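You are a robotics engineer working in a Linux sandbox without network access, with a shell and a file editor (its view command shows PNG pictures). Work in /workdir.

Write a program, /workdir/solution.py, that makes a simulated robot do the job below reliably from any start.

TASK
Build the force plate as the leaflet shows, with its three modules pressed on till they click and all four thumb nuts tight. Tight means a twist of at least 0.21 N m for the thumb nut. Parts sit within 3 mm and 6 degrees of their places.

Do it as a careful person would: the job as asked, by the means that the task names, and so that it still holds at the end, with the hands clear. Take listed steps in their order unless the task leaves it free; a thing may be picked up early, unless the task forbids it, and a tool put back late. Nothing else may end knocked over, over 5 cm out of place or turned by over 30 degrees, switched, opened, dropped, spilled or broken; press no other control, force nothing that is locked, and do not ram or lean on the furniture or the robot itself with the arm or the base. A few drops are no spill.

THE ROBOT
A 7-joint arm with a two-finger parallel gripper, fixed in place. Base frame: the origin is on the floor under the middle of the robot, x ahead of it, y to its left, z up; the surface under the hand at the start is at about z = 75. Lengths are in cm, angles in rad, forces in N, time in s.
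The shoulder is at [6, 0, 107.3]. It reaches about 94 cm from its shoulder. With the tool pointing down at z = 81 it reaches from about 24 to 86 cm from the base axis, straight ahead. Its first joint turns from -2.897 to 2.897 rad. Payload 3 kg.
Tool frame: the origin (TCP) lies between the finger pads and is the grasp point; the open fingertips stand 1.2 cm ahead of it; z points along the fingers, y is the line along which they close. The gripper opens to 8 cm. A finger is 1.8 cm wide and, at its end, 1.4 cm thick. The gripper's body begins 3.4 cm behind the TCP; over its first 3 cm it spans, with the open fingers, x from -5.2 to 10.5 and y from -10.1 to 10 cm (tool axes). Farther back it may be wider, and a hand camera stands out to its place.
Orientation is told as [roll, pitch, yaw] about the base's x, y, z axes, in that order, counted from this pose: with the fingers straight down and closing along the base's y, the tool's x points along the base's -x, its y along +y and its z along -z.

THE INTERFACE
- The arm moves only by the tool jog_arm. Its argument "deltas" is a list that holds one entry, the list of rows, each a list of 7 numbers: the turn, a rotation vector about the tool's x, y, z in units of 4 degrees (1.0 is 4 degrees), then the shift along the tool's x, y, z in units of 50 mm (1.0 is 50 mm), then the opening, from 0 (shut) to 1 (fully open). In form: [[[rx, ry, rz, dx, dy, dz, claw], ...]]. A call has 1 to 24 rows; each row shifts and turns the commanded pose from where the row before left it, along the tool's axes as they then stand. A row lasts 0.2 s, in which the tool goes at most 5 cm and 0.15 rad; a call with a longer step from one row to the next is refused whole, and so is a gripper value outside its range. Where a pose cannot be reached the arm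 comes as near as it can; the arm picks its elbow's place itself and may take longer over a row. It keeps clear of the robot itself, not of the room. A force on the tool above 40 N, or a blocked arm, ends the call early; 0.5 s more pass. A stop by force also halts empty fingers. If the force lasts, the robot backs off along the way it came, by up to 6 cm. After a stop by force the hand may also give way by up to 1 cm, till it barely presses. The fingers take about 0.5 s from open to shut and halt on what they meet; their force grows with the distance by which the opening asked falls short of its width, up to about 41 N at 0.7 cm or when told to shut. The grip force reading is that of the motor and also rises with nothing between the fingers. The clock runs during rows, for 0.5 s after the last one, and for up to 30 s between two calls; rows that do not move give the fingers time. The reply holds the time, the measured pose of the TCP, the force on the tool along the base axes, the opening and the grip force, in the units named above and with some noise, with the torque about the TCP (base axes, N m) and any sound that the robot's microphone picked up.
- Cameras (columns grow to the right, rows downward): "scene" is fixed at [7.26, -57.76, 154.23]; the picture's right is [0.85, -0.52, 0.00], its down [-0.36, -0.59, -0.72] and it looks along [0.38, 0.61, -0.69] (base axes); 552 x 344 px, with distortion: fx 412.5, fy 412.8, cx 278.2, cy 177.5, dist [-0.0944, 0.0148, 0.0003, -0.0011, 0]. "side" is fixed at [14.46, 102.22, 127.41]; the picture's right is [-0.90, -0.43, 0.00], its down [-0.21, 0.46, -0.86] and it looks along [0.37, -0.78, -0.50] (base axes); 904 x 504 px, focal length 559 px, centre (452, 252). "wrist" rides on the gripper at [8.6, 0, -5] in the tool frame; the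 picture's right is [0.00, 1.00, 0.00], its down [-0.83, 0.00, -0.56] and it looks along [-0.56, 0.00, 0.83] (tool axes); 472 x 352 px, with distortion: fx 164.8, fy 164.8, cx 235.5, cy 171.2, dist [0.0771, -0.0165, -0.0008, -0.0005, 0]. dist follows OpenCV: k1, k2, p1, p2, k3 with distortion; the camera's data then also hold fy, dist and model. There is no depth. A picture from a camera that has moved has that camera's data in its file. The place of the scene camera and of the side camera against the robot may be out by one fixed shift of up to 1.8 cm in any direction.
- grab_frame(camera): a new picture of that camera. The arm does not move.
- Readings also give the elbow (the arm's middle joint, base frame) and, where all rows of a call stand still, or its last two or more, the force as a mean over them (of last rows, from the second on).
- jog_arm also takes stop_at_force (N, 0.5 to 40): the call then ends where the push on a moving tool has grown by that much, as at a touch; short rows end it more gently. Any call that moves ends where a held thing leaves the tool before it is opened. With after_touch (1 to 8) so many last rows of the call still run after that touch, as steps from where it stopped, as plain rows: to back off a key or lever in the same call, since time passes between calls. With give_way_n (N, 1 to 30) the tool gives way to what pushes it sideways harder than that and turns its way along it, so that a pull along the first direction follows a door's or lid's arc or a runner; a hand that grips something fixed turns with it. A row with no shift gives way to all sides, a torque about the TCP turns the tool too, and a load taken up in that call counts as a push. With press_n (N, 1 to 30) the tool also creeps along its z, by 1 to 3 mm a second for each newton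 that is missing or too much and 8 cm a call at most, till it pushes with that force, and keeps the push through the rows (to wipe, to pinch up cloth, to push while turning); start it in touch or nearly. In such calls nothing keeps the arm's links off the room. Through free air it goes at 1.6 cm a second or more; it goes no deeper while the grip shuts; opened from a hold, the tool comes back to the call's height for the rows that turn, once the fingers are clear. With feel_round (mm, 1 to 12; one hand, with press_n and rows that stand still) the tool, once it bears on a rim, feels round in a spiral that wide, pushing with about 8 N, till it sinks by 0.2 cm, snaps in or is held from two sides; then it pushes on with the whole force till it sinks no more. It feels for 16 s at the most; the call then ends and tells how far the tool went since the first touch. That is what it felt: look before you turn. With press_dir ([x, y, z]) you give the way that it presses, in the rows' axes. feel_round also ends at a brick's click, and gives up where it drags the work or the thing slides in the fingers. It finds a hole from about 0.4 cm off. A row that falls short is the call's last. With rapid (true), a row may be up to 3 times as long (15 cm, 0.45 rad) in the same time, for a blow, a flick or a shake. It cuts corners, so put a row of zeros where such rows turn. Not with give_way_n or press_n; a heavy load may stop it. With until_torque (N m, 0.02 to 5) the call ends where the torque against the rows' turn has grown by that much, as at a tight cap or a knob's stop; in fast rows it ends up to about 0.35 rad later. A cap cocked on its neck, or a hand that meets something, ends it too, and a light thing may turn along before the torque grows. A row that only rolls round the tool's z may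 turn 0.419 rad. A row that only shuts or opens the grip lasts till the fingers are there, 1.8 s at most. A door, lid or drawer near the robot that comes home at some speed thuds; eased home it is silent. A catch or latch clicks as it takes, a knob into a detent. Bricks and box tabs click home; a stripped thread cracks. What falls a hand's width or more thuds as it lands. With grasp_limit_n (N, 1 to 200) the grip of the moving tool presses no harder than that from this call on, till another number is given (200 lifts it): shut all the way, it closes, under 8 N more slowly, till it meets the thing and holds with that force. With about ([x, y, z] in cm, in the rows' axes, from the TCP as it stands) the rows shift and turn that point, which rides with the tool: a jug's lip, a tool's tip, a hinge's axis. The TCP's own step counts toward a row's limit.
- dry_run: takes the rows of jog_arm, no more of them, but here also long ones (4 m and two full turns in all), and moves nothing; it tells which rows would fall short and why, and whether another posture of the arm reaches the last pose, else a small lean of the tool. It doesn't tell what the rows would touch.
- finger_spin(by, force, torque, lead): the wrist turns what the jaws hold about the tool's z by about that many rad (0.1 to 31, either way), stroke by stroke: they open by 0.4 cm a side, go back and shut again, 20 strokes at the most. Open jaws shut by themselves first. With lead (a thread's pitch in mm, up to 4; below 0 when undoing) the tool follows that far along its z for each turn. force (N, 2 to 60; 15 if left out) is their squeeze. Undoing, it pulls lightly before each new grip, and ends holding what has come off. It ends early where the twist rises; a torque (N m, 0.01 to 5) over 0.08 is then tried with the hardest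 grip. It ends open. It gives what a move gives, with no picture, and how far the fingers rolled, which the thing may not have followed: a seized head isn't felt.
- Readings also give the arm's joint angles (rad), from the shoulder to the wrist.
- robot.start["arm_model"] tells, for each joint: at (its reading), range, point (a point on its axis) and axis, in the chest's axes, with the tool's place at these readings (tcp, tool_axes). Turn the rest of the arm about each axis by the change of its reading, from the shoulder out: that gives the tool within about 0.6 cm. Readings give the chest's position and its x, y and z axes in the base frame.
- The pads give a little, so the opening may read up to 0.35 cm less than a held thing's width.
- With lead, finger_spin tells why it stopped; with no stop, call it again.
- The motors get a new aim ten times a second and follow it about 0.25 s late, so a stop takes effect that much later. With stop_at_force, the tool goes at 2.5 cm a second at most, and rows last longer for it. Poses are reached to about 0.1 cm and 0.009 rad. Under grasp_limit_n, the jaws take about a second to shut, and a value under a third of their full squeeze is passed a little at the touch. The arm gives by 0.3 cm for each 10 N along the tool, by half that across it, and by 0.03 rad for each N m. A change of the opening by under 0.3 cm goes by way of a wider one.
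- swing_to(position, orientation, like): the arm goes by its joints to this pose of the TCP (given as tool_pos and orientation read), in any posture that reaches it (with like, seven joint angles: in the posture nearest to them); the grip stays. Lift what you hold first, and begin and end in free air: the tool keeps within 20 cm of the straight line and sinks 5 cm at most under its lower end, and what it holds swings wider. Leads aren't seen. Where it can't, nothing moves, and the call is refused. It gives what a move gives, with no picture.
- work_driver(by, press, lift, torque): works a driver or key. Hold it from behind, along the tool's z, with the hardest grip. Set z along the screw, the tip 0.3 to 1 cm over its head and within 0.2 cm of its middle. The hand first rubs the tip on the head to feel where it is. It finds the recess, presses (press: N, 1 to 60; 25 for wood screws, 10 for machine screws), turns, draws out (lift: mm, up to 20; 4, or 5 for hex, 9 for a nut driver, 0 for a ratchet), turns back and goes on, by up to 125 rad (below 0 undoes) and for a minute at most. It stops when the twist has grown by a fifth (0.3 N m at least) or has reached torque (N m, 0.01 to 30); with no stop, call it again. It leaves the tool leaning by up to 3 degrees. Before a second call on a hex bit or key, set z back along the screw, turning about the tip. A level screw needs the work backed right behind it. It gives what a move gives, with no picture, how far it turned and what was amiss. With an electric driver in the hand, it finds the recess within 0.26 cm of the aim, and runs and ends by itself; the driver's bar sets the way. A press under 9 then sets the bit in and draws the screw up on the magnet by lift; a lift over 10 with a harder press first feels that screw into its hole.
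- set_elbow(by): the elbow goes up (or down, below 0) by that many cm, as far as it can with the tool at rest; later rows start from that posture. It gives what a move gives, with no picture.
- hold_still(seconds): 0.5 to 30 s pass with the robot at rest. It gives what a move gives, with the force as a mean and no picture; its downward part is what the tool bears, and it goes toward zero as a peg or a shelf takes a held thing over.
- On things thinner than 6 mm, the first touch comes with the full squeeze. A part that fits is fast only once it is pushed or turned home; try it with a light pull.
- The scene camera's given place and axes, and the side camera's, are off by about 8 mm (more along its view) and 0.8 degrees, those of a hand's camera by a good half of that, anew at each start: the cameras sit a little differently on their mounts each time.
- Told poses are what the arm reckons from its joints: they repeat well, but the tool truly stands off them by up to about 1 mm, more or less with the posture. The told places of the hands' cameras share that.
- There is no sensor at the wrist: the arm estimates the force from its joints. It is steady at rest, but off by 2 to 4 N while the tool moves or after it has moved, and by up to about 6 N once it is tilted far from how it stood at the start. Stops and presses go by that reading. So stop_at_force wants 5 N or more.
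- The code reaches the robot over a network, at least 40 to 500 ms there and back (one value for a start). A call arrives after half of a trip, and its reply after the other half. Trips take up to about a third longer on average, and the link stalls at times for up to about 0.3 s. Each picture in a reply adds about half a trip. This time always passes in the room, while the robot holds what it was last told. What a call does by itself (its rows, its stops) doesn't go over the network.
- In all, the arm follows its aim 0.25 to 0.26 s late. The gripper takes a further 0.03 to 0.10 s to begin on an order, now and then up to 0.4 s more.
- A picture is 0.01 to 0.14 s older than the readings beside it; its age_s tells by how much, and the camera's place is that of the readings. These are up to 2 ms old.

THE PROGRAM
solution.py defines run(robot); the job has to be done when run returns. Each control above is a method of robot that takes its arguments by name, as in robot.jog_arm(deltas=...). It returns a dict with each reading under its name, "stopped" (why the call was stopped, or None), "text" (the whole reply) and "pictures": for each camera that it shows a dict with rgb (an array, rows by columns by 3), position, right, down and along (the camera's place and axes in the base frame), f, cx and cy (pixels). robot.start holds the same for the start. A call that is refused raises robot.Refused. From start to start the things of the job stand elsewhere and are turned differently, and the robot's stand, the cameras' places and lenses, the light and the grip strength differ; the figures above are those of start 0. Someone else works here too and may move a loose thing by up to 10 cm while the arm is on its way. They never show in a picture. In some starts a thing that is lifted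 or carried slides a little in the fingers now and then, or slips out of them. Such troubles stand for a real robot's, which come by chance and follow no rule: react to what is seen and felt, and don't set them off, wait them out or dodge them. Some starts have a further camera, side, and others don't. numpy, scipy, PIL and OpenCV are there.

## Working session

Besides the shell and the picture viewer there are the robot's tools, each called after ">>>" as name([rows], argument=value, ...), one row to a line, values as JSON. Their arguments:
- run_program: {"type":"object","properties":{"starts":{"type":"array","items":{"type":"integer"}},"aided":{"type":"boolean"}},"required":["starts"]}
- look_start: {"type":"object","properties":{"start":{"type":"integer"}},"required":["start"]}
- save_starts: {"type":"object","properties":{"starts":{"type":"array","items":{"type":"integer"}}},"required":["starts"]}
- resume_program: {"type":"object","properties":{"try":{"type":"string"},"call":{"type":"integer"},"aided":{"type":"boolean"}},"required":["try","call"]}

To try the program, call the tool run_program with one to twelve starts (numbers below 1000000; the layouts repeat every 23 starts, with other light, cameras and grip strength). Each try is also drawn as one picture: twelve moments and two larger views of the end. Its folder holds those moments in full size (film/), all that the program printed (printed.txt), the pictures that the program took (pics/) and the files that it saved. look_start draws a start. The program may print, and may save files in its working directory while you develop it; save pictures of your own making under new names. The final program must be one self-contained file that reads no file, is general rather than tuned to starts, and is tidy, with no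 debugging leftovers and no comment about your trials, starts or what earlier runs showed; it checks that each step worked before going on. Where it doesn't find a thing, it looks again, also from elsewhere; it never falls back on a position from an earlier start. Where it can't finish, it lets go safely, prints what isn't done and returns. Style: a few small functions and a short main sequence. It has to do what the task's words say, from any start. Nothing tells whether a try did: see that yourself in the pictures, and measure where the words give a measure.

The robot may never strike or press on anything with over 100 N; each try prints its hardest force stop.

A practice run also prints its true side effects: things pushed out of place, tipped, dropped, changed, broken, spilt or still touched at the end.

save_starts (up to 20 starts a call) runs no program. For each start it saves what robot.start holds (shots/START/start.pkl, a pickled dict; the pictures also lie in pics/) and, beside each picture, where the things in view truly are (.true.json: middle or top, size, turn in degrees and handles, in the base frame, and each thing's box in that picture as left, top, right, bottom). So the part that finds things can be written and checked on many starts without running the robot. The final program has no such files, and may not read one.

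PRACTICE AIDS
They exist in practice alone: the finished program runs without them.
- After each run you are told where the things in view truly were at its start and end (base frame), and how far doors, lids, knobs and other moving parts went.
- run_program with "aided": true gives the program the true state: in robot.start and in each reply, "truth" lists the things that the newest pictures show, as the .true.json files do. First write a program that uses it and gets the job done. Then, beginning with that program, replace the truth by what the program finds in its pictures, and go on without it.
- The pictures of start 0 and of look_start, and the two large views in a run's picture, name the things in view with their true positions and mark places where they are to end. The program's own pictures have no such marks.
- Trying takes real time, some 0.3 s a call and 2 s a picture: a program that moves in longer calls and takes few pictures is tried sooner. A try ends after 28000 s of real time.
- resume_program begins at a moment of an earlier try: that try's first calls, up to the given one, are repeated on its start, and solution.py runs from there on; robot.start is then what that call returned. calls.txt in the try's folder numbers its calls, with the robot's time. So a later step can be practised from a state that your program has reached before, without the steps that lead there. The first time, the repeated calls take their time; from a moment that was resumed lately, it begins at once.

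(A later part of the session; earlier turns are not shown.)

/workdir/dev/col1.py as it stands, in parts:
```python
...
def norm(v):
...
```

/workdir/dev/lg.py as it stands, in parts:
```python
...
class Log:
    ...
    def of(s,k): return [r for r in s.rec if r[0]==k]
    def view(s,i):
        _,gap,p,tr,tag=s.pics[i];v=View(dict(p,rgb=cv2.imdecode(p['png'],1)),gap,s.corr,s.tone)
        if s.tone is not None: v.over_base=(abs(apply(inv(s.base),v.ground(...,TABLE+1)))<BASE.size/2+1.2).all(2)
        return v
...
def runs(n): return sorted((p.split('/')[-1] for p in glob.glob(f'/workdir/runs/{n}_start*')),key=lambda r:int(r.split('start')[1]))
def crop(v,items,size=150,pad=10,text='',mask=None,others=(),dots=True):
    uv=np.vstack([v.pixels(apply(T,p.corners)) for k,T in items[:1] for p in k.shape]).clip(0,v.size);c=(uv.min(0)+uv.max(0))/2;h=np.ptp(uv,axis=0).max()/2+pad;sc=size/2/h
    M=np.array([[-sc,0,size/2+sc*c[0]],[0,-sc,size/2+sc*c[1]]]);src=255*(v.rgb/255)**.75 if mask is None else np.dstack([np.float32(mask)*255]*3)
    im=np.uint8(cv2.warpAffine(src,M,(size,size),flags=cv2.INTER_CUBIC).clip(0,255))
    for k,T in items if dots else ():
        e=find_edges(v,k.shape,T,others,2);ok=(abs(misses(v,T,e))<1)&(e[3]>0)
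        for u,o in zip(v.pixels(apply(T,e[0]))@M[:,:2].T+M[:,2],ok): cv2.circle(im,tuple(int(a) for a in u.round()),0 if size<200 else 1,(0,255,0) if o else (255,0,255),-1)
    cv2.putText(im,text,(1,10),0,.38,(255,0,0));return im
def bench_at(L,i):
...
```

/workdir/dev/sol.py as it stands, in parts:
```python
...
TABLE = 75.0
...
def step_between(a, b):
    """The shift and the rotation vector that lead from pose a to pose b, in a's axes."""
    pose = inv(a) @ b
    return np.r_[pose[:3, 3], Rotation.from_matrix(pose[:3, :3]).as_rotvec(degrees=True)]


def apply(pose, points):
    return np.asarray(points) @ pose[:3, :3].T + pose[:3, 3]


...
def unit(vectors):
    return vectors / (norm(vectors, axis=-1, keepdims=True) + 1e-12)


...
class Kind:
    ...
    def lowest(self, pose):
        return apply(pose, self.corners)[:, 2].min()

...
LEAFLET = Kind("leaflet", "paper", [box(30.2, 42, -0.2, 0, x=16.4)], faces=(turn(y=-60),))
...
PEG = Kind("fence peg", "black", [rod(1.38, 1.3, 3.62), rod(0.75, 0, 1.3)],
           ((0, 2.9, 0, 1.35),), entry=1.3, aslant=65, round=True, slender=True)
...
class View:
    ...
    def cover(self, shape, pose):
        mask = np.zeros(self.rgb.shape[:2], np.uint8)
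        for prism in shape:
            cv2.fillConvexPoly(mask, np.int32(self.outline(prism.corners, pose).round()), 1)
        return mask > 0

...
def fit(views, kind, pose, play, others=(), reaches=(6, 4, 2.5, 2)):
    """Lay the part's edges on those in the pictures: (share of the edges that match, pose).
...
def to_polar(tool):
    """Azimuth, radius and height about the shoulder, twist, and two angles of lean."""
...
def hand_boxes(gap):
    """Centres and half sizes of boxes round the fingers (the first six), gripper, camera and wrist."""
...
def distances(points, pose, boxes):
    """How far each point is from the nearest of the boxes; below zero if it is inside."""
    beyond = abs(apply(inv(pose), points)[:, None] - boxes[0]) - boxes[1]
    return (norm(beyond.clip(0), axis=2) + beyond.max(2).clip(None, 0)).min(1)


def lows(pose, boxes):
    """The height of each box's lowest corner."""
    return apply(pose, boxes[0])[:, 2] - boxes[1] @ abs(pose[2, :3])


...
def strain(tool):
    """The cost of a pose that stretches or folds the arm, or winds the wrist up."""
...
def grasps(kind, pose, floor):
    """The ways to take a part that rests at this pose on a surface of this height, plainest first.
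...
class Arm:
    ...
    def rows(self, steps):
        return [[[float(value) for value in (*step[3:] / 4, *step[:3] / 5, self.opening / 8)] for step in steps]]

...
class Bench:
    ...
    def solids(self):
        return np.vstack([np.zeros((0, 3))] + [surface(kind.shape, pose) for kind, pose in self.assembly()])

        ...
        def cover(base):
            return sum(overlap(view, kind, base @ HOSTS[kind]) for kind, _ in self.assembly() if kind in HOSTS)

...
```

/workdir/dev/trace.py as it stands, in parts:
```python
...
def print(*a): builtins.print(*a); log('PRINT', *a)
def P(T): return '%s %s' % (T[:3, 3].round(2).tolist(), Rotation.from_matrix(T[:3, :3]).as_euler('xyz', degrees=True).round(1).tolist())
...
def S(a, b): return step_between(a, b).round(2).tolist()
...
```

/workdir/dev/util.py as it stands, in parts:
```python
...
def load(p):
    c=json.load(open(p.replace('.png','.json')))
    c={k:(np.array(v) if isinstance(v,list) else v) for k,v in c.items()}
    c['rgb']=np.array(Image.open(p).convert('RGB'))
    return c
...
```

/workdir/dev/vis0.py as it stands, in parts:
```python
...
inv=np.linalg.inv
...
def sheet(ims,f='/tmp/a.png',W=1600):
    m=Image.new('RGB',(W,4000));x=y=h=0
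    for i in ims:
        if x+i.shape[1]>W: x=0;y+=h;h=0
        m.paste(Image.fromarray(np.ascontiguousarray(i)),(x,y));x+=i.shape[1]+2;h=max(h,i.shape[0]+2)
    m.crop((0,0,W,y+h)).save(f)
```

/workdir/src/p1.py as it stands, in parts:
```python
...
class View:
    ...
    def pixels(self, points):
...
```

```bash
cd /workdir; cat dev/t46.py; python -c "
import pickle,glob
s=pickle.load(open(sorted(glob.glob('shots/*/start.pkl'))[0],'rb'))
m=s['arm_model']; print([ (j['at'],j['range']) for j in m['joints']] if 'joints' in m else m)"; grep -n "STRESS DROP deck" -A32 runs/032_start85/out.txt | grep -v " #" | cut -c1-150
```

```text
# usage: t46.py run/pic ... : clutter and best grasp drawn on the top view
from lg import *
ims=[]
for a in sys.argv[1:]:
    run,i=a.split('/');i=int(i);L=Log(run);_,_,name,T,bare,top=[r for r in L.of('plan') if r[1]==i][0]
    b=bench_at(L,i);b.bare,b.top=bare,top;k=KINDS[name];st=STEPS[len(b.built)];S=[r for r in L.of('study') if r[1]+r[2]-1==i];v=L.view(S[0][1] if S else i)
    r=plan(b,k,v,T,b.place_of(st));C=b.clutter(v,k,T);so=b.solids()
    for g,d in r[:3]: print(a,'c%.1f pose %.1f crowd %.1f'%(g.cost,b.pose_cost(g.tool,g.opening,so),crowding(C,g.tool,g.opening)),np.int32(to_polar(g.tool)).tolist(),round(g.opening,1),round(g.width,1),d)
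    c=v.pixels(apply(T,k.middle)[None])[0];sc=3.8;M=np.array([[-sc,0,265+sc*c[0]],[0,-sc,265+sc*c[1]]]);im=np.uint8(cv2.warpAffine(255*(v.rgb/255)**.75,M,(530,530),flags=cv2.INTER_CUBIC).clip(0,255))
    px=lambda P:np.int32(v.pixels(P)@M[:,:2].T+M[:,2])
    for u,p in zip(px(C),C): cv2.circle(im,tuple(map(int,u)),2,(255,0,0) if p[2]>78.5 else (255,0,255) if p[2]>77.4 else (0,255,255) if p[2]>76.5 else (0,0,255),-1)
    for g,d in r[:1]:
        for s in(-1,1): cv2.polylines(im,[cv2.convexHull(px(apply(g.tool,box(1.8,1.4,-.6,1.2,0,s*(g.opening/2+.7)).corners)))],True,(0,255,0))
    ims.append(im)
sheet(ims)
{'at': [0.56008, -0.29461, 0.02548, 2.49565, 0.00942, 0.94108, 0.5791], 'range': [[-2.86234, 2.86234], [-1.72788, 1.72788], [-2.86234, 2.86234], [0.10472, 3.03687], [-2.86234, 2.86234], [-0.57596, 3.12414], [-3.64774, 2.07694]], 'point': [[6.0, 0.0, 0.0], [6.0, 0.0, 0.0], [-1.78, -4.88, 30.24], [4.8, -0.5, 32.63], [34.79, 19.2, 16.67], [34.79, 19.2, 16.67], [42.15, 24.01, 5.96]], 'axis': [[0.0, 0.0, 1.0], [-0.5312, 0.8472, 0.0], [-0.2461, -0.1543, 0.9569], [-0.5518, 0.834, -0.0074], [0.6762, 0.4421, -0.5893], [-0.5472, 0.837, 0.0001], [-0.0005, -0.0001, -1.0]], 'slides': [False, False, False, False, False, False, False], 'tcp': [42.15, 24.01, -4.04], 'tool_axes': [[-1.0, 0.0, 0.0005], [0.0, 1.0, -0.0001], [-0.0005, -0.0001, -1.0]]}
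314:STRESS DROP deck plate 11 12
316-PRINT deck plate: it was let go; trying again
317-PUT_BACK 5  t 319.2 real 328 call 219
324-PRINT deck plate: the base is not where it was; trying again
325-PUT_BACK 5  t 325.5 real 333 call 225
332-PRINT deck plate: the base is not where it was; trying again
333-PUT_BACK 5  t 332.3 real 338 call 231
340-PRINT deck plate: the base is not where it was; trying again
341-PUT_BACK 5  t 338.4 real 342 call 237
```

View /workdir/runs/032_start92/film.png

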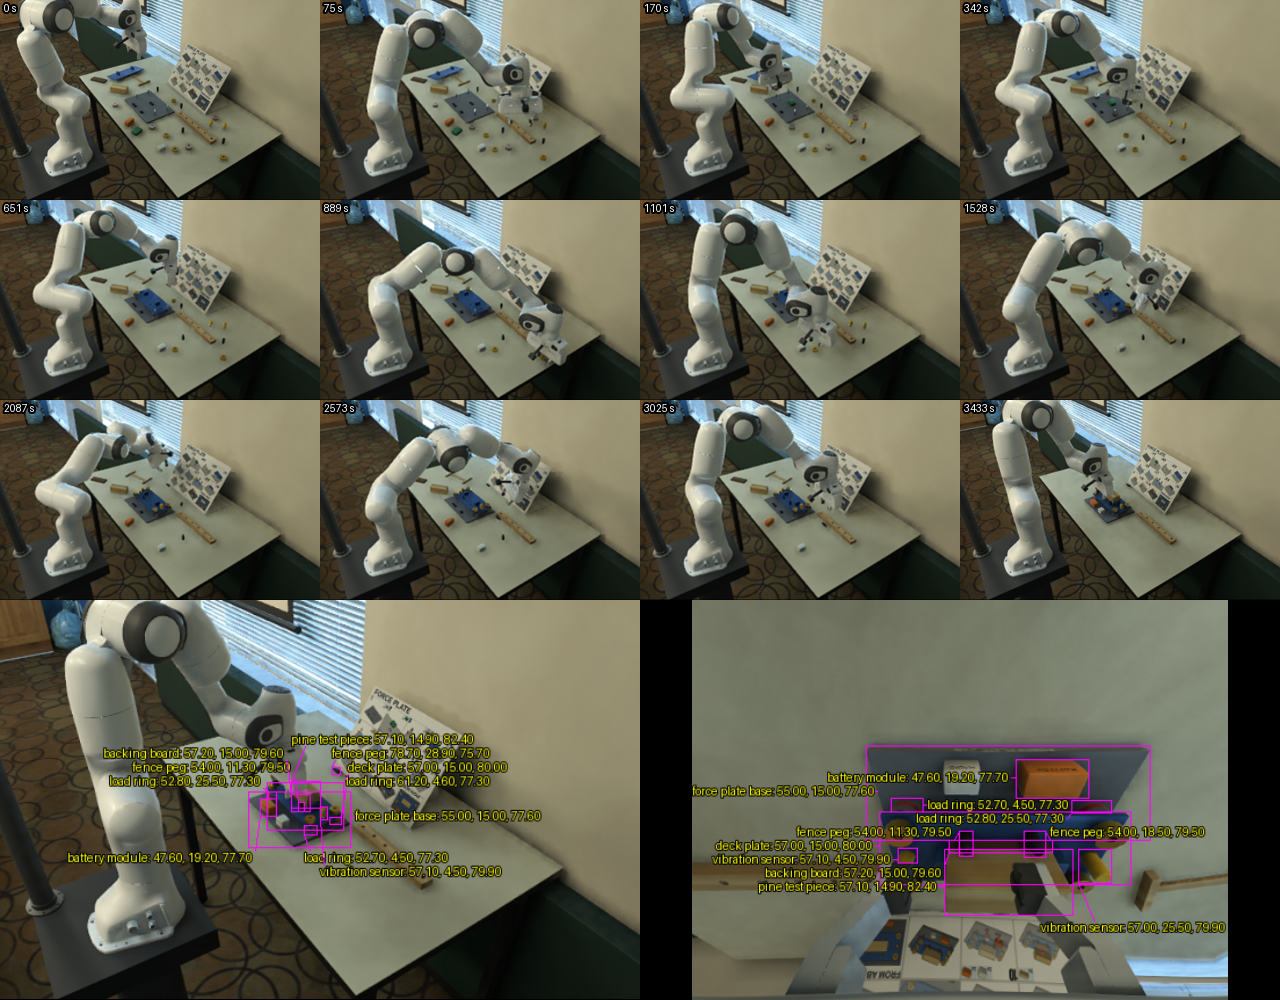

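```bash
cd /workdir/dev; cat > t55.py <<'EOF'
from lg import *
L=Log('032_start92')
pl=[r for r in L.of('plan') if r[2]=='fence peg' and abs(r[3][0,3]-78.8)<1]
_,i,name,T,bare,top=pl[0];b=bench_at(L,i);k=PEG;mid=apply(T,k.middle)
low=b.leaflet[:22];print(low[[0,-1]].round(1),b.leaflet[22*16].round(1),mid.round(1),norm(low-mid,axis=1).min())
so=b.solids();rows=[]
for g in grasps(k,T,TABLE):
    bx=hand_boxes(g.opening)
    rows.append((strain(g.tool),distances(b.leaflet,g.tool,bx).min(),lows(g.tool,bx)[6:].min()-TABLE,g.cost,*to_polar(g.tool)))
R=np.array(rows);np.set_printoptions(suppress=True,linewidth=150)
ok=R[(R[:,0]<1000)&(R[:,2]>.05)];print(len(R),len(ok));print(ok[np.argsort(-ok[:,1])[:8]].round(1))
sheet([crop(L.view(j),[(k,T)],400,60,dots=False) for j in (i,i+3,i+4)])
EOF
rm -f /tmp/a.png; python t55.py; grep -n "STRESS DROP" ../runs/032_start92/out.txt | head -5
```

```text
[[76.9 -9.9 75. ]
 [78.9 32.1 75. ]] [ 92.9 -10.6 102.7] [78.8 28.2 75.7] 0.7020336638387027
2260 1218
[[  0.    0.1   2.4  11.8  22.8  79.1  76.6 -25.1  -8.5 -18.1]
 [  0.    0.1   2.4  10.6  22.6  78.9  76.6 -24.9  -8.4 -18.2]
 [  0.    0.    4.1  14.2  22.8  79.   76.8 -24.7  -0.6 -10.8]
 [  0.    0.    4.1  13.   22.5  78.9  76.8 -24.5  -0.5 -10.8]
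 [  0.    0.    3.5  11.4  21.6  78.3  76.9 -23.2   3.3 -12.3]
 [  0.   -0.    4.1  14.2  20.5  77.6  76.8 -22.4  -0.1 -10.8]
 [  0.   -0.    0.5  12.6  22.8  79.1  76.6 -25.1 -12.7 -27.2]
 [  0.2  -0.    2.8  12.6  22.8  79.1  76.6 154.9 -12.7 -27.2]]
229:STRESS DROP load ring 6 11
306:STRESS DROP deck plate 12 16
392:STRESS DROP thumb nut 24 24
751:STRESS DROP thumb nut 23 23
882:STRESS DROP vibration sensor 15 16
```

View /tmp/a.png

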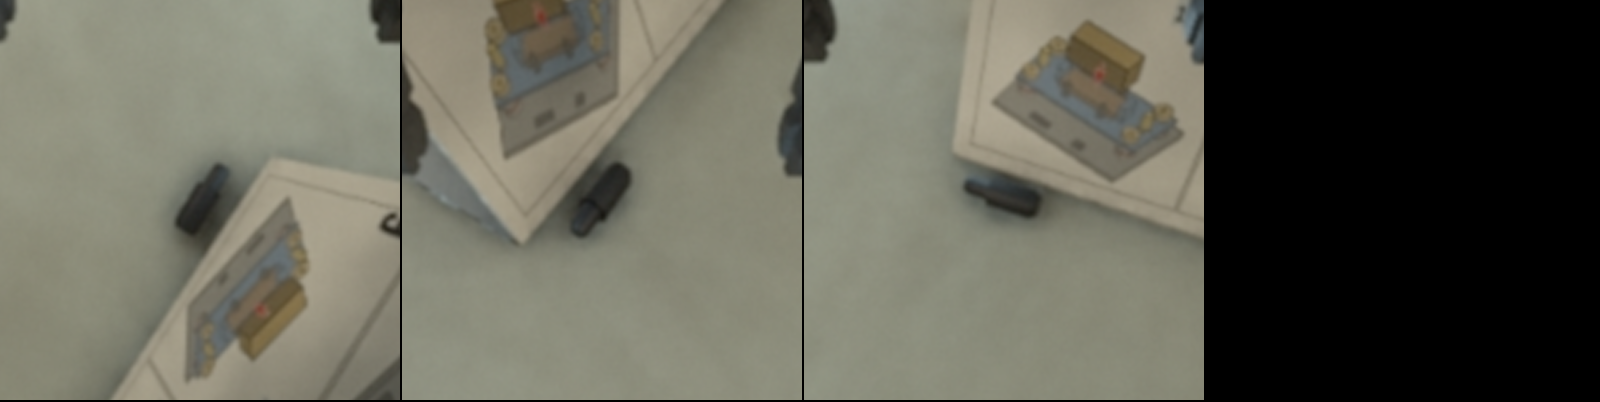

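```bash
cd /workdir/dev; grep -n "def find_leaflet" -A42 ../src/p1.py; cat >> t55.py <<'EOF'
def ray(j,u):
    v=L.view(j);uv=np.vstack([v.pixels(apply(T,p.corners)) for p in k.shape]).clip(0,v.size);c=(uv.min(0)+uv.max(0))/2;h=np.ptp(uv,axis=0).max()/2+60;sc=200/h
    return v,c-(np.array(u)-200)/sc
obs=[ray(i,(272,157)),ray(i+3,(525-402,245)),ray(i+4,(953-804,152))]
from scipy.optimize import least_squares
r=least_squares(lambda p:np.concatenate([v.pixels(p[None])[0]-u for v,u in obs]),[80,32,76]);print(r.x,r.fun.round(1))
EOF
python t55.py | tail -1
```

```text
600:def find_leaflet(views, near):
601-    """(score, pose) of the leaflet, which leans back from the robot somewhere on the table."""
602-    def votes(view):
603-        paper = cv2.medianBlur(np.uint8(view.shows("paper")), 3)
604-        sheet = cv2.morphologyEx(paper, cv2.MORPH_CLOSE, np.ones((25, 25)))
605-        ink = cv2.morphologyEx(view.tones[0], cv2.MORPH_BLACKHAT, np.ones((9, 9))) * sheet > 0.15
606-        printed = sheet & grown(ink, 8)
607-        return (1.5 * printed - 0.5 - 0.5 * view.shows("table")) * view.open
608-
609-    def score(pose):
610-        return sum(vote[view.cover(LEAFLET.shape, pose)].sum() for view, vote in voters)
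611-
612-    voters = [(view, votes(view)) for view in views]
613-    trials = [turn(z=heading(near) + side) @ shift(distance, 0, TABLE) @ turn(z=yaw) @ LEAFLET.rests[0]
614-              for side, distance, yaw in product(range(-48, 49, 8), range(55, 110, 8), (-25, 0, 25))]
615-    trials.sort(key=score, reverse=True)
616-    return max((climb(score, trial, LEAFLET) for trial in trials[:6]), key=FIRST)
[80.57666424 32.24028514 75.58348871] [ 0.9  0.1  0.9  0.2 -0.1 -0.3]
```

```bash
cd /workdir; sed -n 1,330p src/p1.py
```

```text
"""Build the force plate as its leaflet shows.

Lengths are in cm and angles in degrees. A pose is a 4 x 4 matrix in the robot's base frame;
the origin of a part is the middle of its underside.
"""
from contextlib import suppress
from dataclasses import dataclass
from functools import cached_property, lru_cache
from itertools import product, takewhile
from operator import itemgetter
from typing import NamedTuple

import cv2
import numpy as np
from numpy.linalg import inv, norm
from scipy.ndimage import maximum_filter1d
from scipy.optimize import least_squares
from scipy.spatial.transform import Rotation

TABLE = 75.0
FIRST = itemgetter(0)


# ---------------------------------------------------------------- geometry

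def shift(x=0.0, y=0.0, z=0.0):
    pose = np.eye(4)
    pose[:3, 3] = x, y, z
    return pose


def turn(x=0.0, y=0.0, z=0.0):
    pose = np.eye(4)
    pose[:3, :3] = cv2.Rodrigues(np.radians([float(x), y, z]))[0]
    return pose


def nudge(step):
    return shift(*step[:3]) @ turn(*step[3:])


def step_between(a, b):
    """The shift and the rotation vector that lead from pose a to pose b, in a's axes."""
    pose = inv(a) @ b
    return np.r_[pose[:3, 3], Rotation.from_matrix(pose[:3, :3]).as_rotvec(degrees=True)]


def apply(pose, points):
    return np.asarray(points) @ pose[:3, :3].T + pose[:3, 3]


def heading(vector):
    return np.degrees(np.arctan2(vector[1], vector[0]))


def unit(vectors):
    return vectors / (norm(vectors, axis=-1, keepdims=True) + 1e-12)


def swing(a, b):
    """The shortest rotation vector that takes direction a to direction b."""
    axis = np.cross(a, b)
    return unit(axis) * heading((np.dot(a, b), norm(axis)))


class Prism:
    """A convex upright prism. One without height is a mark: the rim of a hole or socket."""

    def __init__(self, outline, bottom, top, smooth=False):
        self.smooth, self.mark, self.sides = smooth, top == bottom, len(outline)
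        n, i = self.sides, np.arange(len(outline))
        j = (i + 1) % n
        outward = unit((outline[j] - outline) @ [[0, -1, 0], [1, 0, 0]])
        self.normals = np.vstack([outward, [0, 0, 1], [0, 0, -1]])
        self.offsets = np.r_[(outward[:, :2] * outline).sum(1), top, -bottom]
        self.corners = np.c_[np.tile(outline, (2, 1)), np.repeat([top, bottom], n)]
        self.edges = self.corners[np.r_[np.c_[i, j], np.c_[i, j] + n, np.c_[j, j + n]]]
        self.edge_faces = np.c_[np.tile(i, 3), np.r_[np.repeat([n, n + 1], n), j]]

    def edges_facing(self, eye):
        front = (self.normals @ eye > self.offsets)[self.edge_faces]
        seen = front.any(1)
        if self.smooth:
            seen[2 * self.sides:] &= ~front[2 * self.sides:].all(1)
        if self.mark:
            seen[self.sides:] = False
            seen &= self.facing(eye) > 0
        return self.edges[seen]

    def facing(self, eye):
        """From -1 to 1: how squarely a mark faces the eye. Those at height 0 are on the underside."""
        middle = self.corners.mean(0)
        return unit(eye - middle)[2] * (1 if middle[2] else -1)

    def hides(self, eye, points, margin):
        slope = (points - eye) @ self.normals.T + 1e-12
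        crossing = (self.offsets + margin - self.normals @ eye) / slope
        enter = np.where(slope < 0, crossing, 0).max(1, initial=0)
        leave = np.where(slope > 0, crossing, 1).min(1, initial=1)
        return (enter < leave) & (not self.mark)


def box(length, width, bottom, top, x=0.0, y=0.0):
    square = np.array([[1, 1], [-1, 1], [-1, -1], [1, -1]])
    return Prism(square * [length / 2, width / 2] + [x, y], bottom, top)


def rod(width, bottom, top, x=0.0, y=0.0, sides=24):
    angles = (np.arange(sides) + 0.5) * 2 * np.pi / sides
    outline = np.c_[np.cos(angles), np.sin(angles)] * width / 2 + [x, y]
    return Prism(outline, bottom, top, smooth=True)


def hole(width, z, x=0.0, y=0.0):
    return rod(width, z, z, x, y, sides=12)


# ---------------------------------------------------------------- the kit

# Tests on the logarithms of brightness (v), red/green (r) and blue/green (b), less the table's.
COLOURS = {
    "table": lambda v, r, b: (v > -0.75) & (abs(r + 0.5 * b) < 0.025) & (b > -0.13) & (b < 0.06),
    "shade": lambda v, r, b: (v > -0.9) & (v < -0.17) & (abs(r + 0.5 * b) < 0.08) & (b > 0.2 * v - 0.08) & (b < 0.01),
    "paper": lambda v, r, b: (v > -0.25) & (r + 0.5 * b > 0.035) & (abs(r - 0.07) < 0.05) & (abs(b) < 0.07),
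    "grey": lambda v, r, b: (v > -1.0) & (v < -0.1) & (r < -0.02) & (b > 0.1) & (b < 0.28),
    "blue": lambda v, r, b: (r < -0.05) & (b > 0.28),
    "green": lambda v, r, b: (v > -1.2) & (r < -0.2) & (b < 0.1),
    "orange": lambda v, r, b: (r + 0.2 * b > 0.19) & (b < -0.3),
    "yellow": lambda v, r, b: (r + 0.2 * b < 0.19) & (r > -0.1) & (r + 0.55 * b < -0.09),
    "wood": lambda v, r, b: (v > -1.1) & (abs(r + 0.55 * b) < 0.075) & (b < -0.11) & (b > -0.5),
    "brown": lambda v, r, b: (v < -0.4) & (r > 0.1) & (r + 0.55 * b > 0.075) & (b > -0.35),
    "black": lambda v, r, b: ((v < -0.85) & (abs(r) < 0.14) & (abs(b - 0.05) < 0.22)
                              & ((b > 0.02) | (v < 0.62 * cv2.erode(v, np.ones((15, 15)))))),
    "white": lambda v, r, b: (v > -0.3) & (b + 0.6 * r > 0.042) & (abs(r) < 0.12) & (b > 0),
    "red": lambda v, r, b: (r > 0.4) & (b > -0.35),
    "steel": lambda v, r, b: (v > -1.2) & (r + 0.6 * b > 0.025) & (r > -0.045) & (b > -0.15),
}
# How tall a thing of each colour stands on the table.
HEIGHTS = {"steel": 2.2, "white": 2.6, "grey": 1.2, "brown": 1.2, "green": 1.8, "wood": 2.6,
           "yellow": 3.0, "orange": 3.0, "black": 3.7, "blue": 4.0, "table": 0.0, "shade": 0.0}

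STUDS = list(product((-10.5, 10.5), (-4.2, 4.2)))
SENSOR_HOLES = [(-10.5, 0.0), (10.5, 0.0)]
PEG_HOLES = list(product((-3.6, 3.6), (-3.05, 3.05)))
FACES = (turn(), turn(y=90), turn(x=180), turn(x=90))
ON_TABLE = (2, 2, 0.03, 0.2, 0.2, 20)
ANY_WAY = (2, 2, 2, 10, 10, 20)


@dataclass(eq=False)
class Kind:
    name: str
    colour: str
    shape: list                 # prisms, the body first
    grips: tuple = ()           # (x, z, heading of the closing line, width), the best first
    entry: float = 0.0          # how far it sinks once it has met its stud, hole or fence
    faces: tuple = FACES        # the ways it can come to rest, upright first
    play: tuple = ON_TABLE      # how freely it shifts and turns where it lies
    aslant: float = 51.0        # how far the fingers may lean against it as it is put in
    thread: float = 0.0         # how far above its seat it rests till it is screwed down
    coloured: int = 1           # so many of the prisms have the colour
    round: bool = False
    slender: bool = False       # it may lie as well as stand
    clicks: bool = False
    fenced: bool = False        # it lies between the pegs and the handles, with some play

    def __post_init__(self):
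        self.corners = np.vstack([prism.corners for prism in self.shape])
        self.hull = np.vstack([prism.corners for prism in self.shape[:self.coloured]])
        self.middle, self.size = (self.hull.min(0) + self.hull.max(0)) / 2, np.ptp(self.hull, axis=0)
        self.bounds = [(self.corners.min(0) + self.corners.max(0)) / 2], np.ptp([self.corners], axis=1) / 2
        self.rests = [shift(z=max(-self.lowest(face), 0)) @ face for face in self.faces[:4 - self.round]]
        self.perch = 0.2 + self.thread + 0.3 * self.clicks      # its greatest height when set on its seat
        self.spins = [turn(z=angle) for angle in range(0, 360, 15 if self.round else 180)]

    def lowest(self, pose):
        return apply(pose, self.corners)[:, 2].min()

    def moved(self, pose, motion):
        """The pose after a motion about the part's middle, in the robot's axes."""
        middle = shift(*apply(pose, self.middle))
        return middle @ motion @ inv(middle) @ pose

    def settling(self, pose):
        """The rotation vector that takes the part onto its nearest face."""
        ups = [pose[:3, :3] @ (rest @ spin)[2, :3] for rest in self.rests for spin in self.spins]
        return swing(max(ups, key=itemgetter(2)), (0, 0, 1))


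class Step(NamedTuple):
    kind: Kind
    host: Kind                  # what carries the part
    seat: np.ndarray            # its pose there


LEAFLET = Kind("leaflet", "paper", [box(30.2, 42, -0.2, 0, x=16.4)], faces=(turn(y=-60),))
BASE = Kind("base", "grey",
            [box(27, 19, 0.3, 1.2), box(3.32, 1.31, 1.2, 1.98, 0, 2),
             box(3.84, 1.06, 1.2, 1.98, -4.2, -7.4), box(1.86, 1.48, 1.2, 1.98, 4.2, -7.4)]
            + [rod(0.74, 1.2, 5.2, x, y + 2, sides=12) for x, y in STUDS])
AMPLIFIER = Kind("amplifier module", "green", [box(5, 3.6, 0, 1.8), box(3.4, 1.4, 0, 0)],
                 ((0, 1.5, 90, 3.6), (0, 1.5, 0, 5.0)), entry=0.8, clicks=True)
BATTERY = Kind("battery module", "orange", [box(5.2, 2.6, 0, 3), box(3.9, 1.15, 0, 0)],
               ((0, 2.2, 0, 5.2), (0, 2.2, 90, 2.6)), entry=0.8, clicks=True)
RADIO = Kind("radio module", "white", [box(3.4, 2.6, 0, 2.6), box(1.95, 1.55, 0, 0)],
             ((0, 2.0, 0, 3.4), (0, 2.0, 90, 2.6)), entry=0.8, clicks=True)
RING = Kind("load ring", "steel", [rod(3.4, 0, 2.2), hole(0.85, 2.2), hole(0.85, 0)],
            ((0, 1.5, 0, 3.4),), entry=4.0, round=True)
DECK = Kind("deck plate", "blue",
            [box(25, 11.6, 0, 0.6)] + [box(1.2, 3, 0.6, 3.2, x) for x in (-6.35, 6.35)]
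            + [hole(0.9, 0.6, x, y) for x, y in STUDS + SENSOR_HOLES + PEG_HOLES],
            ((-6.35, 2.1, 0, 1.2), (6.35, 2.1, 0, 1.2)), entry=1.8, faces=(shift(z=2.2),), play=ANY_WAY)
NUT = Kind("thumb nut", "yellow", [rod(2.96, 0.5, 1.6), rod(1.8, 0, 0.5), hole(0.85, 1.6), hole(0.85, 0)],
           ((0, 1.5, 0, 2.9),), entry=0.45, aslant=3, thread=0.78, coloured=2, round=True)
SENSOR = Kind("vibration sensor", "yellow", [rod(1.62, 1.65, 4.2), rod(1.9, 1.2, 1.65), rod(0.75, 0, 1.2)],
              ((0, 3.3, 0, 1.65),), entry=1.2, faces=(turn(), turn(y=93), turn(x=180)),
              aslant=65, round=True, slender=True)
PEG = Kind("fence peg", "black", [rod(1.38, 1.3, 3.62), rod(0.75, 0, 1.3)],
           ((0, 2.9, 0, 1.35),), entry=1.3, aslant=65, round=True, slender=True)
BOARD = Kind("backing board", "brown", [box(11.2, 4.4, 0, 1.2)], ((0, 1.5, 90, 4.4),), entry=2.6, fenced=True)
PINE = Kind("pine test piece", "wood", [box(11.2, 4.4, 0, 4.4)], ((0, 3.2, 90, 4.4), (0, 4.5, 90, 4.4)),
            entry=1.4, fenced=True)

HOSTS = {BASE: np.eye(4), DECK: shift(0, 2, 3.4)}
THREAD_PITCH = 0.125
TIGHT = 0.21                    # N m

# The leaflet's steps, in their order.
STEPS = ([Step(AMPLIFIER, BASE, shift(0, 2, 1.2))]
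         + [Step(RING, BASE, shift(x, y + 2, 1.2)) for x, y in STUDS]
         + [Step(DECK, BASE, HOSTS[DECK])]
         + [Step(NUT, DECK, shift(x, y, 0.6)) for x, y in STUDS]
         + [Step(SENSOR, DECK, shift(x, y, -0.6)) for x, y in SENSOR_HOLES]
         + [Step(PEG, DECK, shift(x, y, -0.7)) for x, y in PEG_HOLES]
         + [Step(BOARD, DECK, shift(z=0.6)), Step(PINE, DECK, shift(z=1.8))]
         + [Step(BATTERY, BASE, shift(-4.2, -7.4, 1.2)), Step(RADIO, BASE, shift(4.2, -7.4, 1.2))])


# ---------------------------------------------------------------- seeing

CAMERA = shift(8.63, 0, -5.09) @ turn(y=-34.2) @ turn(z=90)


def fingers(gap):
    """Prisms that cover the gripper in a picture, in the tool's frame."""
    return [box(4.2, 20.2, -5, -3.3)] + [prism for side in (-1, 1)
            for prism in (box(2.1, 1.8, -0.9, 1.2, 0, side * (gap / 2 + 0.7)),
                          box(2.1, 1.8, -1.8, -0.6, 0, side * (gap / 2 + 1.4)),
                          box(2.4, 2.0, -4.0, -1.4, 0, side * (gap / 2 + 1.8)))]


@lru_cache(maxsize=None)
def pixel_rays(rows, columns, fx, fy, cx, cy, distortion):
    pixels = np.dstack(np.meshgrid(np.arange(columns) + 0.5, np.arange(rows) + 0.5))
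    matrix = np.array([[fx, 0, cx], [0, fy, cy], [0, 0, 1]])
    flat = cv2.undistortPoints(pixels.reshape(-1, 1, 2), matrix, np.array(distortion))
    return np.dstack([flat.reshape(rows, columns, 2), np.ones((rows, columns))])


def grown(mask, pixels):
    return cv2.dilate(np.uint8(mask), np.ones((2 * pixels + 1,) * 2)) > 0


class View:
    """A picture of the wrist camera, with the poses of the camera and of the tool."""

    def __init__(self, picture, gap, correction, table_tone=None):
        self.told = shift(*picture["position"])
        axes = np.transpose([picture[axis] for axis in ("right", "down", "along")])
        self.told[:3, :3] = Rotation.from_matrix(axes).as_matrix()
        self.tool = self.told @ inv(CAMERA)
        self.lens = (picture["f"], picture.get("fy", picture["f"]), picture["cx"], picture["cy"],
                     tuple(picture.get("dist", np.zeros(5))))
        self.rgb = np.float32(picture["rgb"])
        self.size = np.array(self.rgb.shape[1::-1])
        self.fingers = fingers(gap)
        self.table_tone = table_tone
        self.over_base = True       # where the picture may show the base
        self.correct(correction)

    def correct(self, correction):
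        self.camera = self.told @ correction
        self.open = ~self.cover(self.fingers, self.tool)
        self.labels = {}

    def pixels(self, points):
        fx, fy, cx, cy, (k1, k2, p1, p2, _) = self.lens
        local = (points - self.camera[:3, 3]) @ self.camera[:3, :3]
        x, y = local[:, :2].T / np.maximum(local[:, 2], 0.1)
        r = np.minimum(x * x + y * y, 4)
        gain = 1 + k1 * r + k2 * r * r
        return np.transpose([(x * gain + 2 * p1 * x * y + p2 * (r + 2 * x * x)) * fx + cx - 0.5,
                             (y * gain + 2 * p2 * x * y + p1 * (r + 2 * y * y)) * fy + cy - 0.5])

    @cached_property
    def slopes(self):
        """For each pixel, how far its ray runs while it sinks by 1 cm."""
        rays = pixel_rays(*self.rgb.shape[:2], *self.lens) @ self.camera[:3, :3].T
        return np.float32(rays / np.maximum(-rays[..., 2:], 1e-3))

    def ground(self, where, z):
        """The points at height z that the pixels show."""
        return self.camera[:3, 3] + self.slopes[where] * np.expand_dims(self.camera[2, 3] - z, -1)

    def outline(self, corners, pose):
        return cv2.convexHull(np.float32(self.pixels(apply(pose, corners))).clip(-2000, 2000))[:, 0]

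    def cover(self, shape, pose):
        mask = np.zeros(self.rgb.shape[:2], np.uint8)
        for prism in shape:
            cv2.fillConvexPoly(mask, np.int32(self.outline(prism.corners, pose).round()), 1)
        return mask > 0

    @cached_property
    def tones(self):
        """Brightness and hue of each pixel against the table around it."""
        log = np.log(cv2.GaussianBlur(self.rgb, (0, 0), 0.7) + 8)
        tone = log @ np.float32([[0, 1, 0], [1, -1, -1], [0, 0, 1]])
        plain = cv2.morphologyEx(log, cv2.MORPH_GRADIENT, np.ones((5, 5))).max(2) < 0.08
        plain &= self.open & (norm(self.slopes, axis=2) < 2.2)
        if self.table_tone is None:
            bright = tone[..., 0] > np.percentile(tone[plain][:, 0], 95) - 0.25
            self.table_tone = np.median(tone[plain & bright], axis=0)
        table = self.table_tone
        for tolerance in ((0.45, 0.03, 0.06), (0.15, 0.02, 0.04)):
            weight = plain & (abs(tone - table) < tolerance).all(2)
            usual = np.median(tone[weight], axis=0) if weight.sum() > 500 else self.table_tone
            sums = cv2.blur(cv2.blur(np.dstack([tone, weight]) * weight[..., None], (71, 71)), (71, 71))
            table = (sums[..., :3] + 0.01 * usual) / (sums[..., 3:] + 0.01)
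        return cv2.split(np.float32(tone - table))
```

```bash
cd /workdir; sed -n 330,598p src/p1.py
```

```text
        return cv2.split(np.float32(tone - table))

    def shows(self, colour):
        mask = COLOURS[colour](*self.tones) & self.open
        if colour == "steel":
            mask = self.shows("red") | (mask | self.shows("grey")) & ~self.bare_base
        return mask

    @cached_property
    def bare_base(self):
        """Where the base shows. Steel is brighter than it, or less blue."""
        plate = self.shows("grey") & self.over_base
        if not plate.any():
            return plate
        v, r, b = (tone - np.median(tone[plate]) for tone in self.tones)
        return self.over_base & (v > -0.5) & (v < 0.23) & (abs(r) < 0.1) & (b > np.minimum(0.15 * v, 0) - 0.06)

    def label(self, colour):
        """Per pixel: 0 hidden, 1 something else, 2 a surface that parts lie on, 3 this colour."""
        if colour not in self.labels:
            own = cv2.medianBlur(np.uint8(self.shows(colour)), 3)
            backdrop = self.shows("table") | self.shows("grey") | self.shows("blue") | self.bare_base
            self.labels[colour] = np.uint8(np.where(own, 3, 1 + backdrop) * self.open)
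        return self.labels[colour]


def overlap(view, kind, pose):
    """From 0 to 1: how well the part's outline matches a patch of its colour."""
    if (apply(inv(view.camera) @ pose, kind.hull)[:, 2] < 2).any():
        return 0.0
    outline = view.outline(kind.hull, pose)
    area = cv2.contourArea(outline)
    rim = int(np.clip(0.3 * area ** 0.5, 2, 12))
    low, high = np.int32(np.clip([outline.min(0) - rim, outline.max(0) + rim + 2], 0, view.size))
    if (high <= low).any():
        return 0.0
    zone = np.zeros((high - low)[::-1], np.uint8)
    spokes = outline - (outline.min(0) + outline.max(0)) / 2
    polygon = np.int32((outline - 0.5 * spokes / norm(spokes, axis=1, keepdims=True) - low) * 16)
    cv2.polylines(zone, [polygon], True, 4, 2 * rim, shift=4)
    cv2.fillConvexPoly(zone, polygon, 8, shift=4)
    zone += view.label(kind.colour)[low[1]:high[1], low[0]:high[0]]
    _, around, inside = np.bincount(zone.ravel(), minlength=12).reshape(3, 4)
    match = inside[3] / (max(inside[1:].sum(), 0.6 * area) + around[3] + 1)
    return match * min(1.0, around[2] / (0.4 * around[1:].sum() + 1))


def climb(score, pose, kind, play=None):
    """Shift and turn a part, in ever smaller steps, while its score rises: (score, pose)."""
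    stride = np.r_[[kind.size.max() / 6] * 3, 8, 8, 8] * (np.array(play or kind.play) > 1)
    if kind.round and abs(pose[2, 2]) > 0.9:
        stride[5] = 0
    steps = [sign * step for step in np.diag(stride) if step.any() for sign in (1, -1)]
    best = score(pose)
    for scale in 0.5 ** np.arange(6 if kind.size.max() > 20 else 4):
        improved = True
        while improved:
            improved = False
            for step in steps:
                trial = kind.moved(pose, nudge(step * scale))
                value = score(trial)
                if value > best:
                    best, pose, improved = value, trial, True
    return best, pose


def spot(view, kind, radius=80, floor=lambda point: TABLE, fallen=False):
    """Rough (score, pose) for each patch of colour that could be a part of this kind."""
    found = []
    own = np.uint8(view.label(kind.colour) == 3)
    for contour in cv2.findContours(own, cv2.RETR_EXTERNAL, cv2.CHAIN_APPROX_SIMPLE)[0]:
        if cv2.contourArea(contour) < 2 * np.sort(kind.size)[1:].prod():
            continue
        patch = cv2.drawContours(np.zeros_like(own), [contour], 0, 1, -1)
        depth = cv2.distanceTransform(np.pad(patch, 1), cv2.DIST_L2, 3)[1:-1, 1:-1]
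        core = depth > 0.8 * depth.max()
        z = max(floor(view.ground(core, TABLE + height).mean(0)) for height in (2, 5))
        for rest in kind.rests if fallen else kind.rests[:1 + kind.slender]:
            middle = apply(rest, kind.middle)
            point = np.median(view.ground(core, z + middle[2]), axis=0)
            if norm((point - view.camera[:3, 3])[:2]) > radius:
                continue
            yaws = range(0, 360, 20) if abs(rest[2, 2]) < 0.9 else [0] if kind.round else range(0, 180, 20)
            trials = [shift(*point) @ turn(z=yaw) @ shift(*-middle) @ rest for yaw in yaws]
            scores = [overlap(view, kind, trial) for trial in trials]
            if max(scores) > 0.15:
                found.append(climb(lambda pose: overlap(view, kind, pose), trials[np.argmax(scores)], kind))
    return sorted(found, key=FIRST, reverse=True)


def edge_points(view, shape, pose, others):
    """Points on the edges that the camera can see, in the part's frame, and their directions."""
    eye = apply(inv(pose), view.camera[:3, 3])
    start, end = np.vstack([prism.edges_facing(eye) for prism in shape]).transpose(1, 0, 2)
    lengths = norm(view.pixels(apply(pose, start)) - view.pixels(apply(pose, end)), axis=1)
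    counts = np.int32(np.clip(lengths / 2.5, 1, 60))
    along = np.repeat(end - start, counts, axis=0)
    share = np.concatenate([(np.arange(count) + 0.5) / count for count in counts])
    points = np.repeat(start, counts, axis=0) + along * share[:, None]
    pixels = view.pixels(apply(pose, points))
    seen = (pixels > 5).all(1) & (pixels < view.size - (6, 18)).all(1)
    blinds = [(shape, pose, -0.03), (view.fingers, view.tool, 0)]
    for prisms, place, margin in blinds + [(kind.shape, place, 0.2) for kind, place in others]:
        local = inv(place) @ pose
        for prism in prisms:
            seen &= ~prism.hides(apply(local, eye), apply(local, points), margin)
    return points[seen], along[seen]


def find_edges(view, shape, pose, others, reach):
    """Search across each edge point that has no other edge beside it: (points, pixels found, normals, weights)."""
    def clear_of(rivals, room):
        across, beside = (abs(axis @ rivals.T - (axis * pixels).sum(1)[:, None]) for axis in (normal, tangent))
        return ~((across < room) & (beside < room / 2) & (across > 0.5 * beside + 0.2)).any(1)

    points, along = edge_points(view, shape, pose, others)
    pixels = view.pixels(apply(pose, points))
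    tangent = unit(view.pixels(apply(pose, points + 1e-3 * along)) - pixels)
    normal = tangent @ [[0, 1], [-1, 0]]
    alone = clear_of(pixels, 3)
    for kind, place in (item for item in others if item[0] in HOSTS):
        alone &= clear_of(view.pixels(apply(place, edge_points(view, kind.shape[:1], place, ())[0])), reach + 2)
    points, pixels, tangent, normal = points[alone], pixels[alone], tangent[alone], normal[alone]
    if not len(points):
        return points, pixels, normal, np.zeros(0)
    offsets = np.arange(-reach - 1, reach + 1.01, 0.25)
    lines = pixels[:, None] + offsets[:, None] * normal[:, None]
    profile = np.mean([cv2.remap(view.rgb, np.float32(lines + k * tangent[:, None]), None, cv2.INTER_CUBIC)
                       for k in (-0.9, 0, 0.9)], axis=0).clip(4) ** 1.5
    change = profile[:, 6:] - profile[:, :-6]
    contrast = norm(1.8 * change - 0.8 * change.mean(2, keepdims=True), axis=2)
    contrast *= 5.3 / profile.mean((1, 2))[:, None] ** (2 / 3)
    before, here, after, offsets = contrast[:, :-2], contrast[:, 1:-1], contrast[:, 2:], offsets[4:-4]
    peaks = here * ((here > before) & (here >= after) & (here > 8))
    best = np.arange(len(points)), (peaks * np.exp(-0.5 * (offsets / reach) ** 2)).argmax(1)
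    fine = ((before - after)[best] / ((before - 2 * here + after)[best] - 1e-6)).clip(-1, 1) / 8
    return points, pixels + normal * (offsets[best[1]] + fine)[:, None], normal, np.minimum(peaks[best] / 30, 1)


def misses(view, pose, edges):
    points, pixels, normal, _ = edges
    return ((view.pixels(apply(pose, points)) - pixels) * normal).sum(1)


def fit(views, kind, pose, play, others=(), reaches=(6, 4, 2.5, 2)):
    """Lay the part's edges on those in the pictures: (share of the edges that match, pose).

    play tells how far it may shift along and turn about each of the robot's axes.
    """
    pivot = shift(*apply(pose, kind.middle))
    rest, x = inv(pivot) @ pose, np.zeros(6)

    def placed(x):
        return pivot @ nudge(x * play) @ rest

    def errors(x):
        return np.concatenate([0.5 * x] + [misses(view, placed(x), found) * found[3] for view, found in edges])

    for reach in reaches:
        edges = [(view, find_edges(view, kind.shape, placed(x), others, reach)) for view in views]
        x = least_squares(errors, x, loss="soft_l1", f_scale=reach / 5, max_nfev=15).x
    hits = np.concatenate([(abs(misses(view, placed(x), found)) < 1) & (found[3] > 0) for view, found in edges])
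    return hits.sum() / (len(hits) + 3), placed(x)


def refit(views, kind, pose, play, others=()):
    """Like fit, for a part that may be a centimetre or two from the given pose."""
    near = fit(views, kind, pose, np.multiply(play, 0.3), others, (5, 3, 2))
    return near if near[0] > 0.6 else max(near, fit(views, kind, pose, play, others, (20, 12, 7, 4, 2)), key=FIRST)


def hollows(views, kind, pose):
    """From 0 to 1, for each hole or socket in sight: how clearly it is darker than its surroundings."""
    found = []
    for mark in (prism for prism in kind.shape if prism.mark and kind is not DECK):
        facing, view = max(((mark.facing(apply(inv(pose), view.camera[:3, 3])), view) for view in views), key=FIRST)
        if facing > 0.4:
            rims = mark.corners * (0.3, 0.3, 1), mark.corners + 0.5 * unit(mark.corners * (1, 1, 0))
            pixels = np.float32([view.pixels(apply(pose, rim)) for rim in rims])
            inner, outer = np.median(cv2.remap(view.rgb, pixels, None, cv2.INTER_LINEAR).mean(2), axis=1) + 1
            found.append(np.clip(2.2 * (1 - inner / outer), 0, 1))
    return found


def drilled(view, kind, pose):
    """Whether there are dark holes within the outline, as in the wooden rack."""
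    inside = cv2.erode(np.uint8(view.cover(kind.shape, pose) & view.open), np.ones((13, 13)))
    dark = cv2.morphologyEx(view.tones[0], cv2.MORPH_BLACKHAT, np.ones((13, 13))) > 0.7
    return (dark & inside).sum() > 0.005 * inside.sum()


def recognise(view, kind, radius, floor, fallen):
    """(score, pose) for the parts of this kind in a view, judged by their colour and their edges."""
    found = []
    for score, rough in spot(view, kind, radius, floor, fallen)[:20 if fallen else 10]:
        for half in (0, 180) if abs(rough[2, 2]) < 0.5 else (0,):
            edges, pose = fit([view], kind, kind.moved(rough, turn(z=half)), kind.play,
                              reaches=(8, 5, 3, 2) if kind is DECK else (3, 2))
            for darkness in hollows([view], kind, pose):
                edges = (edges + 2 * darkness) / 3
            if kind is PINE and drilled(view, kind, pose):
                edges /= 4
            found.append((edges * (score + overlap(view, kind, pose)) / 2, pose))
    found.sort(key=FIRST, reverse=True)
    middles = [apply(pose, kind.middle) for _, pose in found]
    return [item for k, item in enumerate(found) if all(norm((middles[k] - other)[:2]) > 1.8 for other in middles[:k])]


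def study(views, kind, guess, floor):
    """(score, pose) of a part that may lie or lean any way, from views all round it."""
    def silhouette(pose):
        return np.mean([overlap(view, kind, pose) for view in views])

    def likelihood(edges, pose):
        handy = pose[:3, 2] @ unit((0, 0, 3 * TABLE) - pose[:3, 3])
        odd = np.interp(kind.lowest(pose) - floor, (-0.6, 0, 0.6), (10, 0, 5)) + (norm(kind.settling(pose)) > 8)
        return silhouette(pose) + edges + 0.5 * np.mean(hollows(views, kind, pose) or 0.5) + 0.04 * (handy - odd)

    def fitted(pose, play=ANY_WAY):
        edges, pose = fit(views, kind, pose, play)
        return edges, pose @ turn(z=heading(-pose[2]) * kind.round)

    def at_rest(pose):
        pose = kind.moved(pose, turn(*kind.settling(pose)))
        return fitted(shift(z=floor - kind.lowest(pose)) @ pose, ON_TABLE)

    centre, middle = shift(*kind.middle), shift(*apply(climb(silhouette, guess, kind, ANY_WAY)[1], kind.middle))
    trials = sorted((middle @ turn(z=yaw) @ turn(y=pitch) @ turn(x=roll) @ inv(centre)
                     for yaw, pitch, roll in product(range(0, 360, 30), (0, 45, 90), (0, 45, 90))), key=silhouette)
    roughs = sorted((climb(silhouette, trial, kind, ANY_WAY) for trial in trials[:-30:-3]), key=FIRST)[-3:]
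    rolls = (0,) if kind is DECK else (0, 90, 180, 270)
    starts = [rough @ centre @ turn(x=roll) @ inv(centre) for _, rough in roughs + [(0, guess)] for roll in rolls]
    edges, pose = max([*map(fitted, starts), *map(at_rest, starts[-8:])], key=lambda item: likelihood(*item))
    level = norm(kind.settling(pose)) < 8 and kind.size.max() < 10
    possible = kind.lowest(pose) > floor - 1.4
    return edges * silhouette(pose) * possible, kind.moved(pose, turn(*kind.settling(pose) * level))


def right_way_round(views, base):
    def agreement(pose):
        return sum(fit([view], BASE, pose, [1] * 5 + [3], reaches=(12, 8, 5, 3))[0] for view in views)

    return max((base, base @ turn(z=180)), key=agreement)


def calibrate(views, base):
    """Find how the camera truly sits on the hand from views of the base: (correction, base)."""
    play = np.array([0.5, 0.5, 0.5, 0.5, 0.5, 0.5, 2, 2, 10])

    def placed(x):
        step = x * play
        for view in views:
            view.camera = view.told @ nudge(step[:6])
        return base @ shift(*step[6:8]) @ turn(z=step[8])

    def errors(x):
        pose = placed(x)
        return np.concatenate([0.5 * x] + [misses(view, pose, found) * found[3] for view, found in edges])

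    x = np.zeros(9)
    for reach in (3, 2):
        pose, edges = placed(x), []
        for view in views:
            rough = climb(lambda trial: overlap(view, BASE, trial), pose, BASE)[1]
            close = fit([view], BASE, rough, [1] * 5 + [3], reaches=(12, 8, 5, 3))[1]
            edges.append((view, find_edges(view, BASE.shape, close, (), reach)))
        x = least_squares(errors, x, loss="soft_l1", f_scale=reach / 5).x
    return nudge((x * play)[:6]), placed(x)
```

```bash
cd /workdir/dev; cat > t56.py <<'EOF'
from lg import *
ims=[]
for run in runs('032'):
    L=Log(run);S=L.leaflet;o=S[:22].mean(0);x=unit(S[22*16]-S[0]);y=unit(S[21]-S[0]);T=np.eye(4);T[:3,:3]=np.transpose([x,y,np.cross(x,y)]);T[:3,3]=o
    n=[i for i,p in enumerate(L.pics[:40]) if p[4]=='']
    V=[L.view(i) for i in n];V=[v for v in V if (apply(inv(v.camera)@T,LEAFLET.corners)[:,2]>3).all()]
    t=time.time();s,P=fit(V,LEAFLET,T,(2,2,.5,2,2,5),reaches=(10,7,5,3,2))
    print(run,len(n),len(V),round(s,2),step_between(T,P).round(1),'low',round(LEAFLET.lowest(P)-75,2),'tilt',round(np.degrees(np.arccos(P[2,2])),1),'%.1fs'%(time.time()-t))
    v=max(V,key=lambda v:v.cover(LEAFLET.shape,P).sum());ims.append(crop(v,[(LEAFLET,P)],390,10))
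sheet(ims)
EOF
rm -f /tmp/a.png; python t56.py
```

```text
032_start85 9 6 0.88 [-0.2  0.1 -1.2 -1.2 -2.  -0.2] low 0.1 tilt 62.0 0.1s
032_start86 9 6 0.86 [-0.2  0.  -2.  -0.4 -5.6 -0.3] low -0.08 tilt 65.6 0.2s
032_start87 9 6 0.99 [-0.1 -0.  -0.9  0.1  0.1  0.1] low 0.47 tilt 59.9 0.1s
032_start88 10 6 0.99 [-0.   0.5 -0.9 -0.1  0.1  0.1] low 0.51 tilt 59.9 0.1s
032_start89 9 6 0.68 [  0.6   0.   -1.8   8.4 -17.1   1.1] low 0.16 tilt 77.3 0.2s
032_start90 9 6 0.72 [-0.2 -0.8 -3.2 18.2  3.3 -0.4] low -4.32 tilt 58.5 0.2s
032_start91 10 6 0.93 [ 0.1  0.7  1.6 -9.8  0.4 -0.4] low 0.23 tilt 60.0 0.1s
032_start92 10 7 0.99 [-0.1  0.3 -0.7 -0.8  0.1 -0.4] low 0.54 tilt 59.9 0.1s
032_start93 9 6 0.71 [  0.5   0.2  -2.8   3.7 -13.7   1.3] low 0.07 tilt 73.7 0.2s
032_start94 10 6 0.84 [-0.4  0.1 -2.1  1.8 -2.3 -0.8] low -0.92 tilt 62.3 0.1s
032_start95 10 6 0.78 [-0.2  0.3 -3.5  2.2 -9.9 -0.4] low -1.24 tilt 69.9 0.1s
032_start96 9 6 0.99 [-0.  -0.1 -0.9  0.4  0.2  0.3] low 0.51 tilt 59.8 0.1s
```

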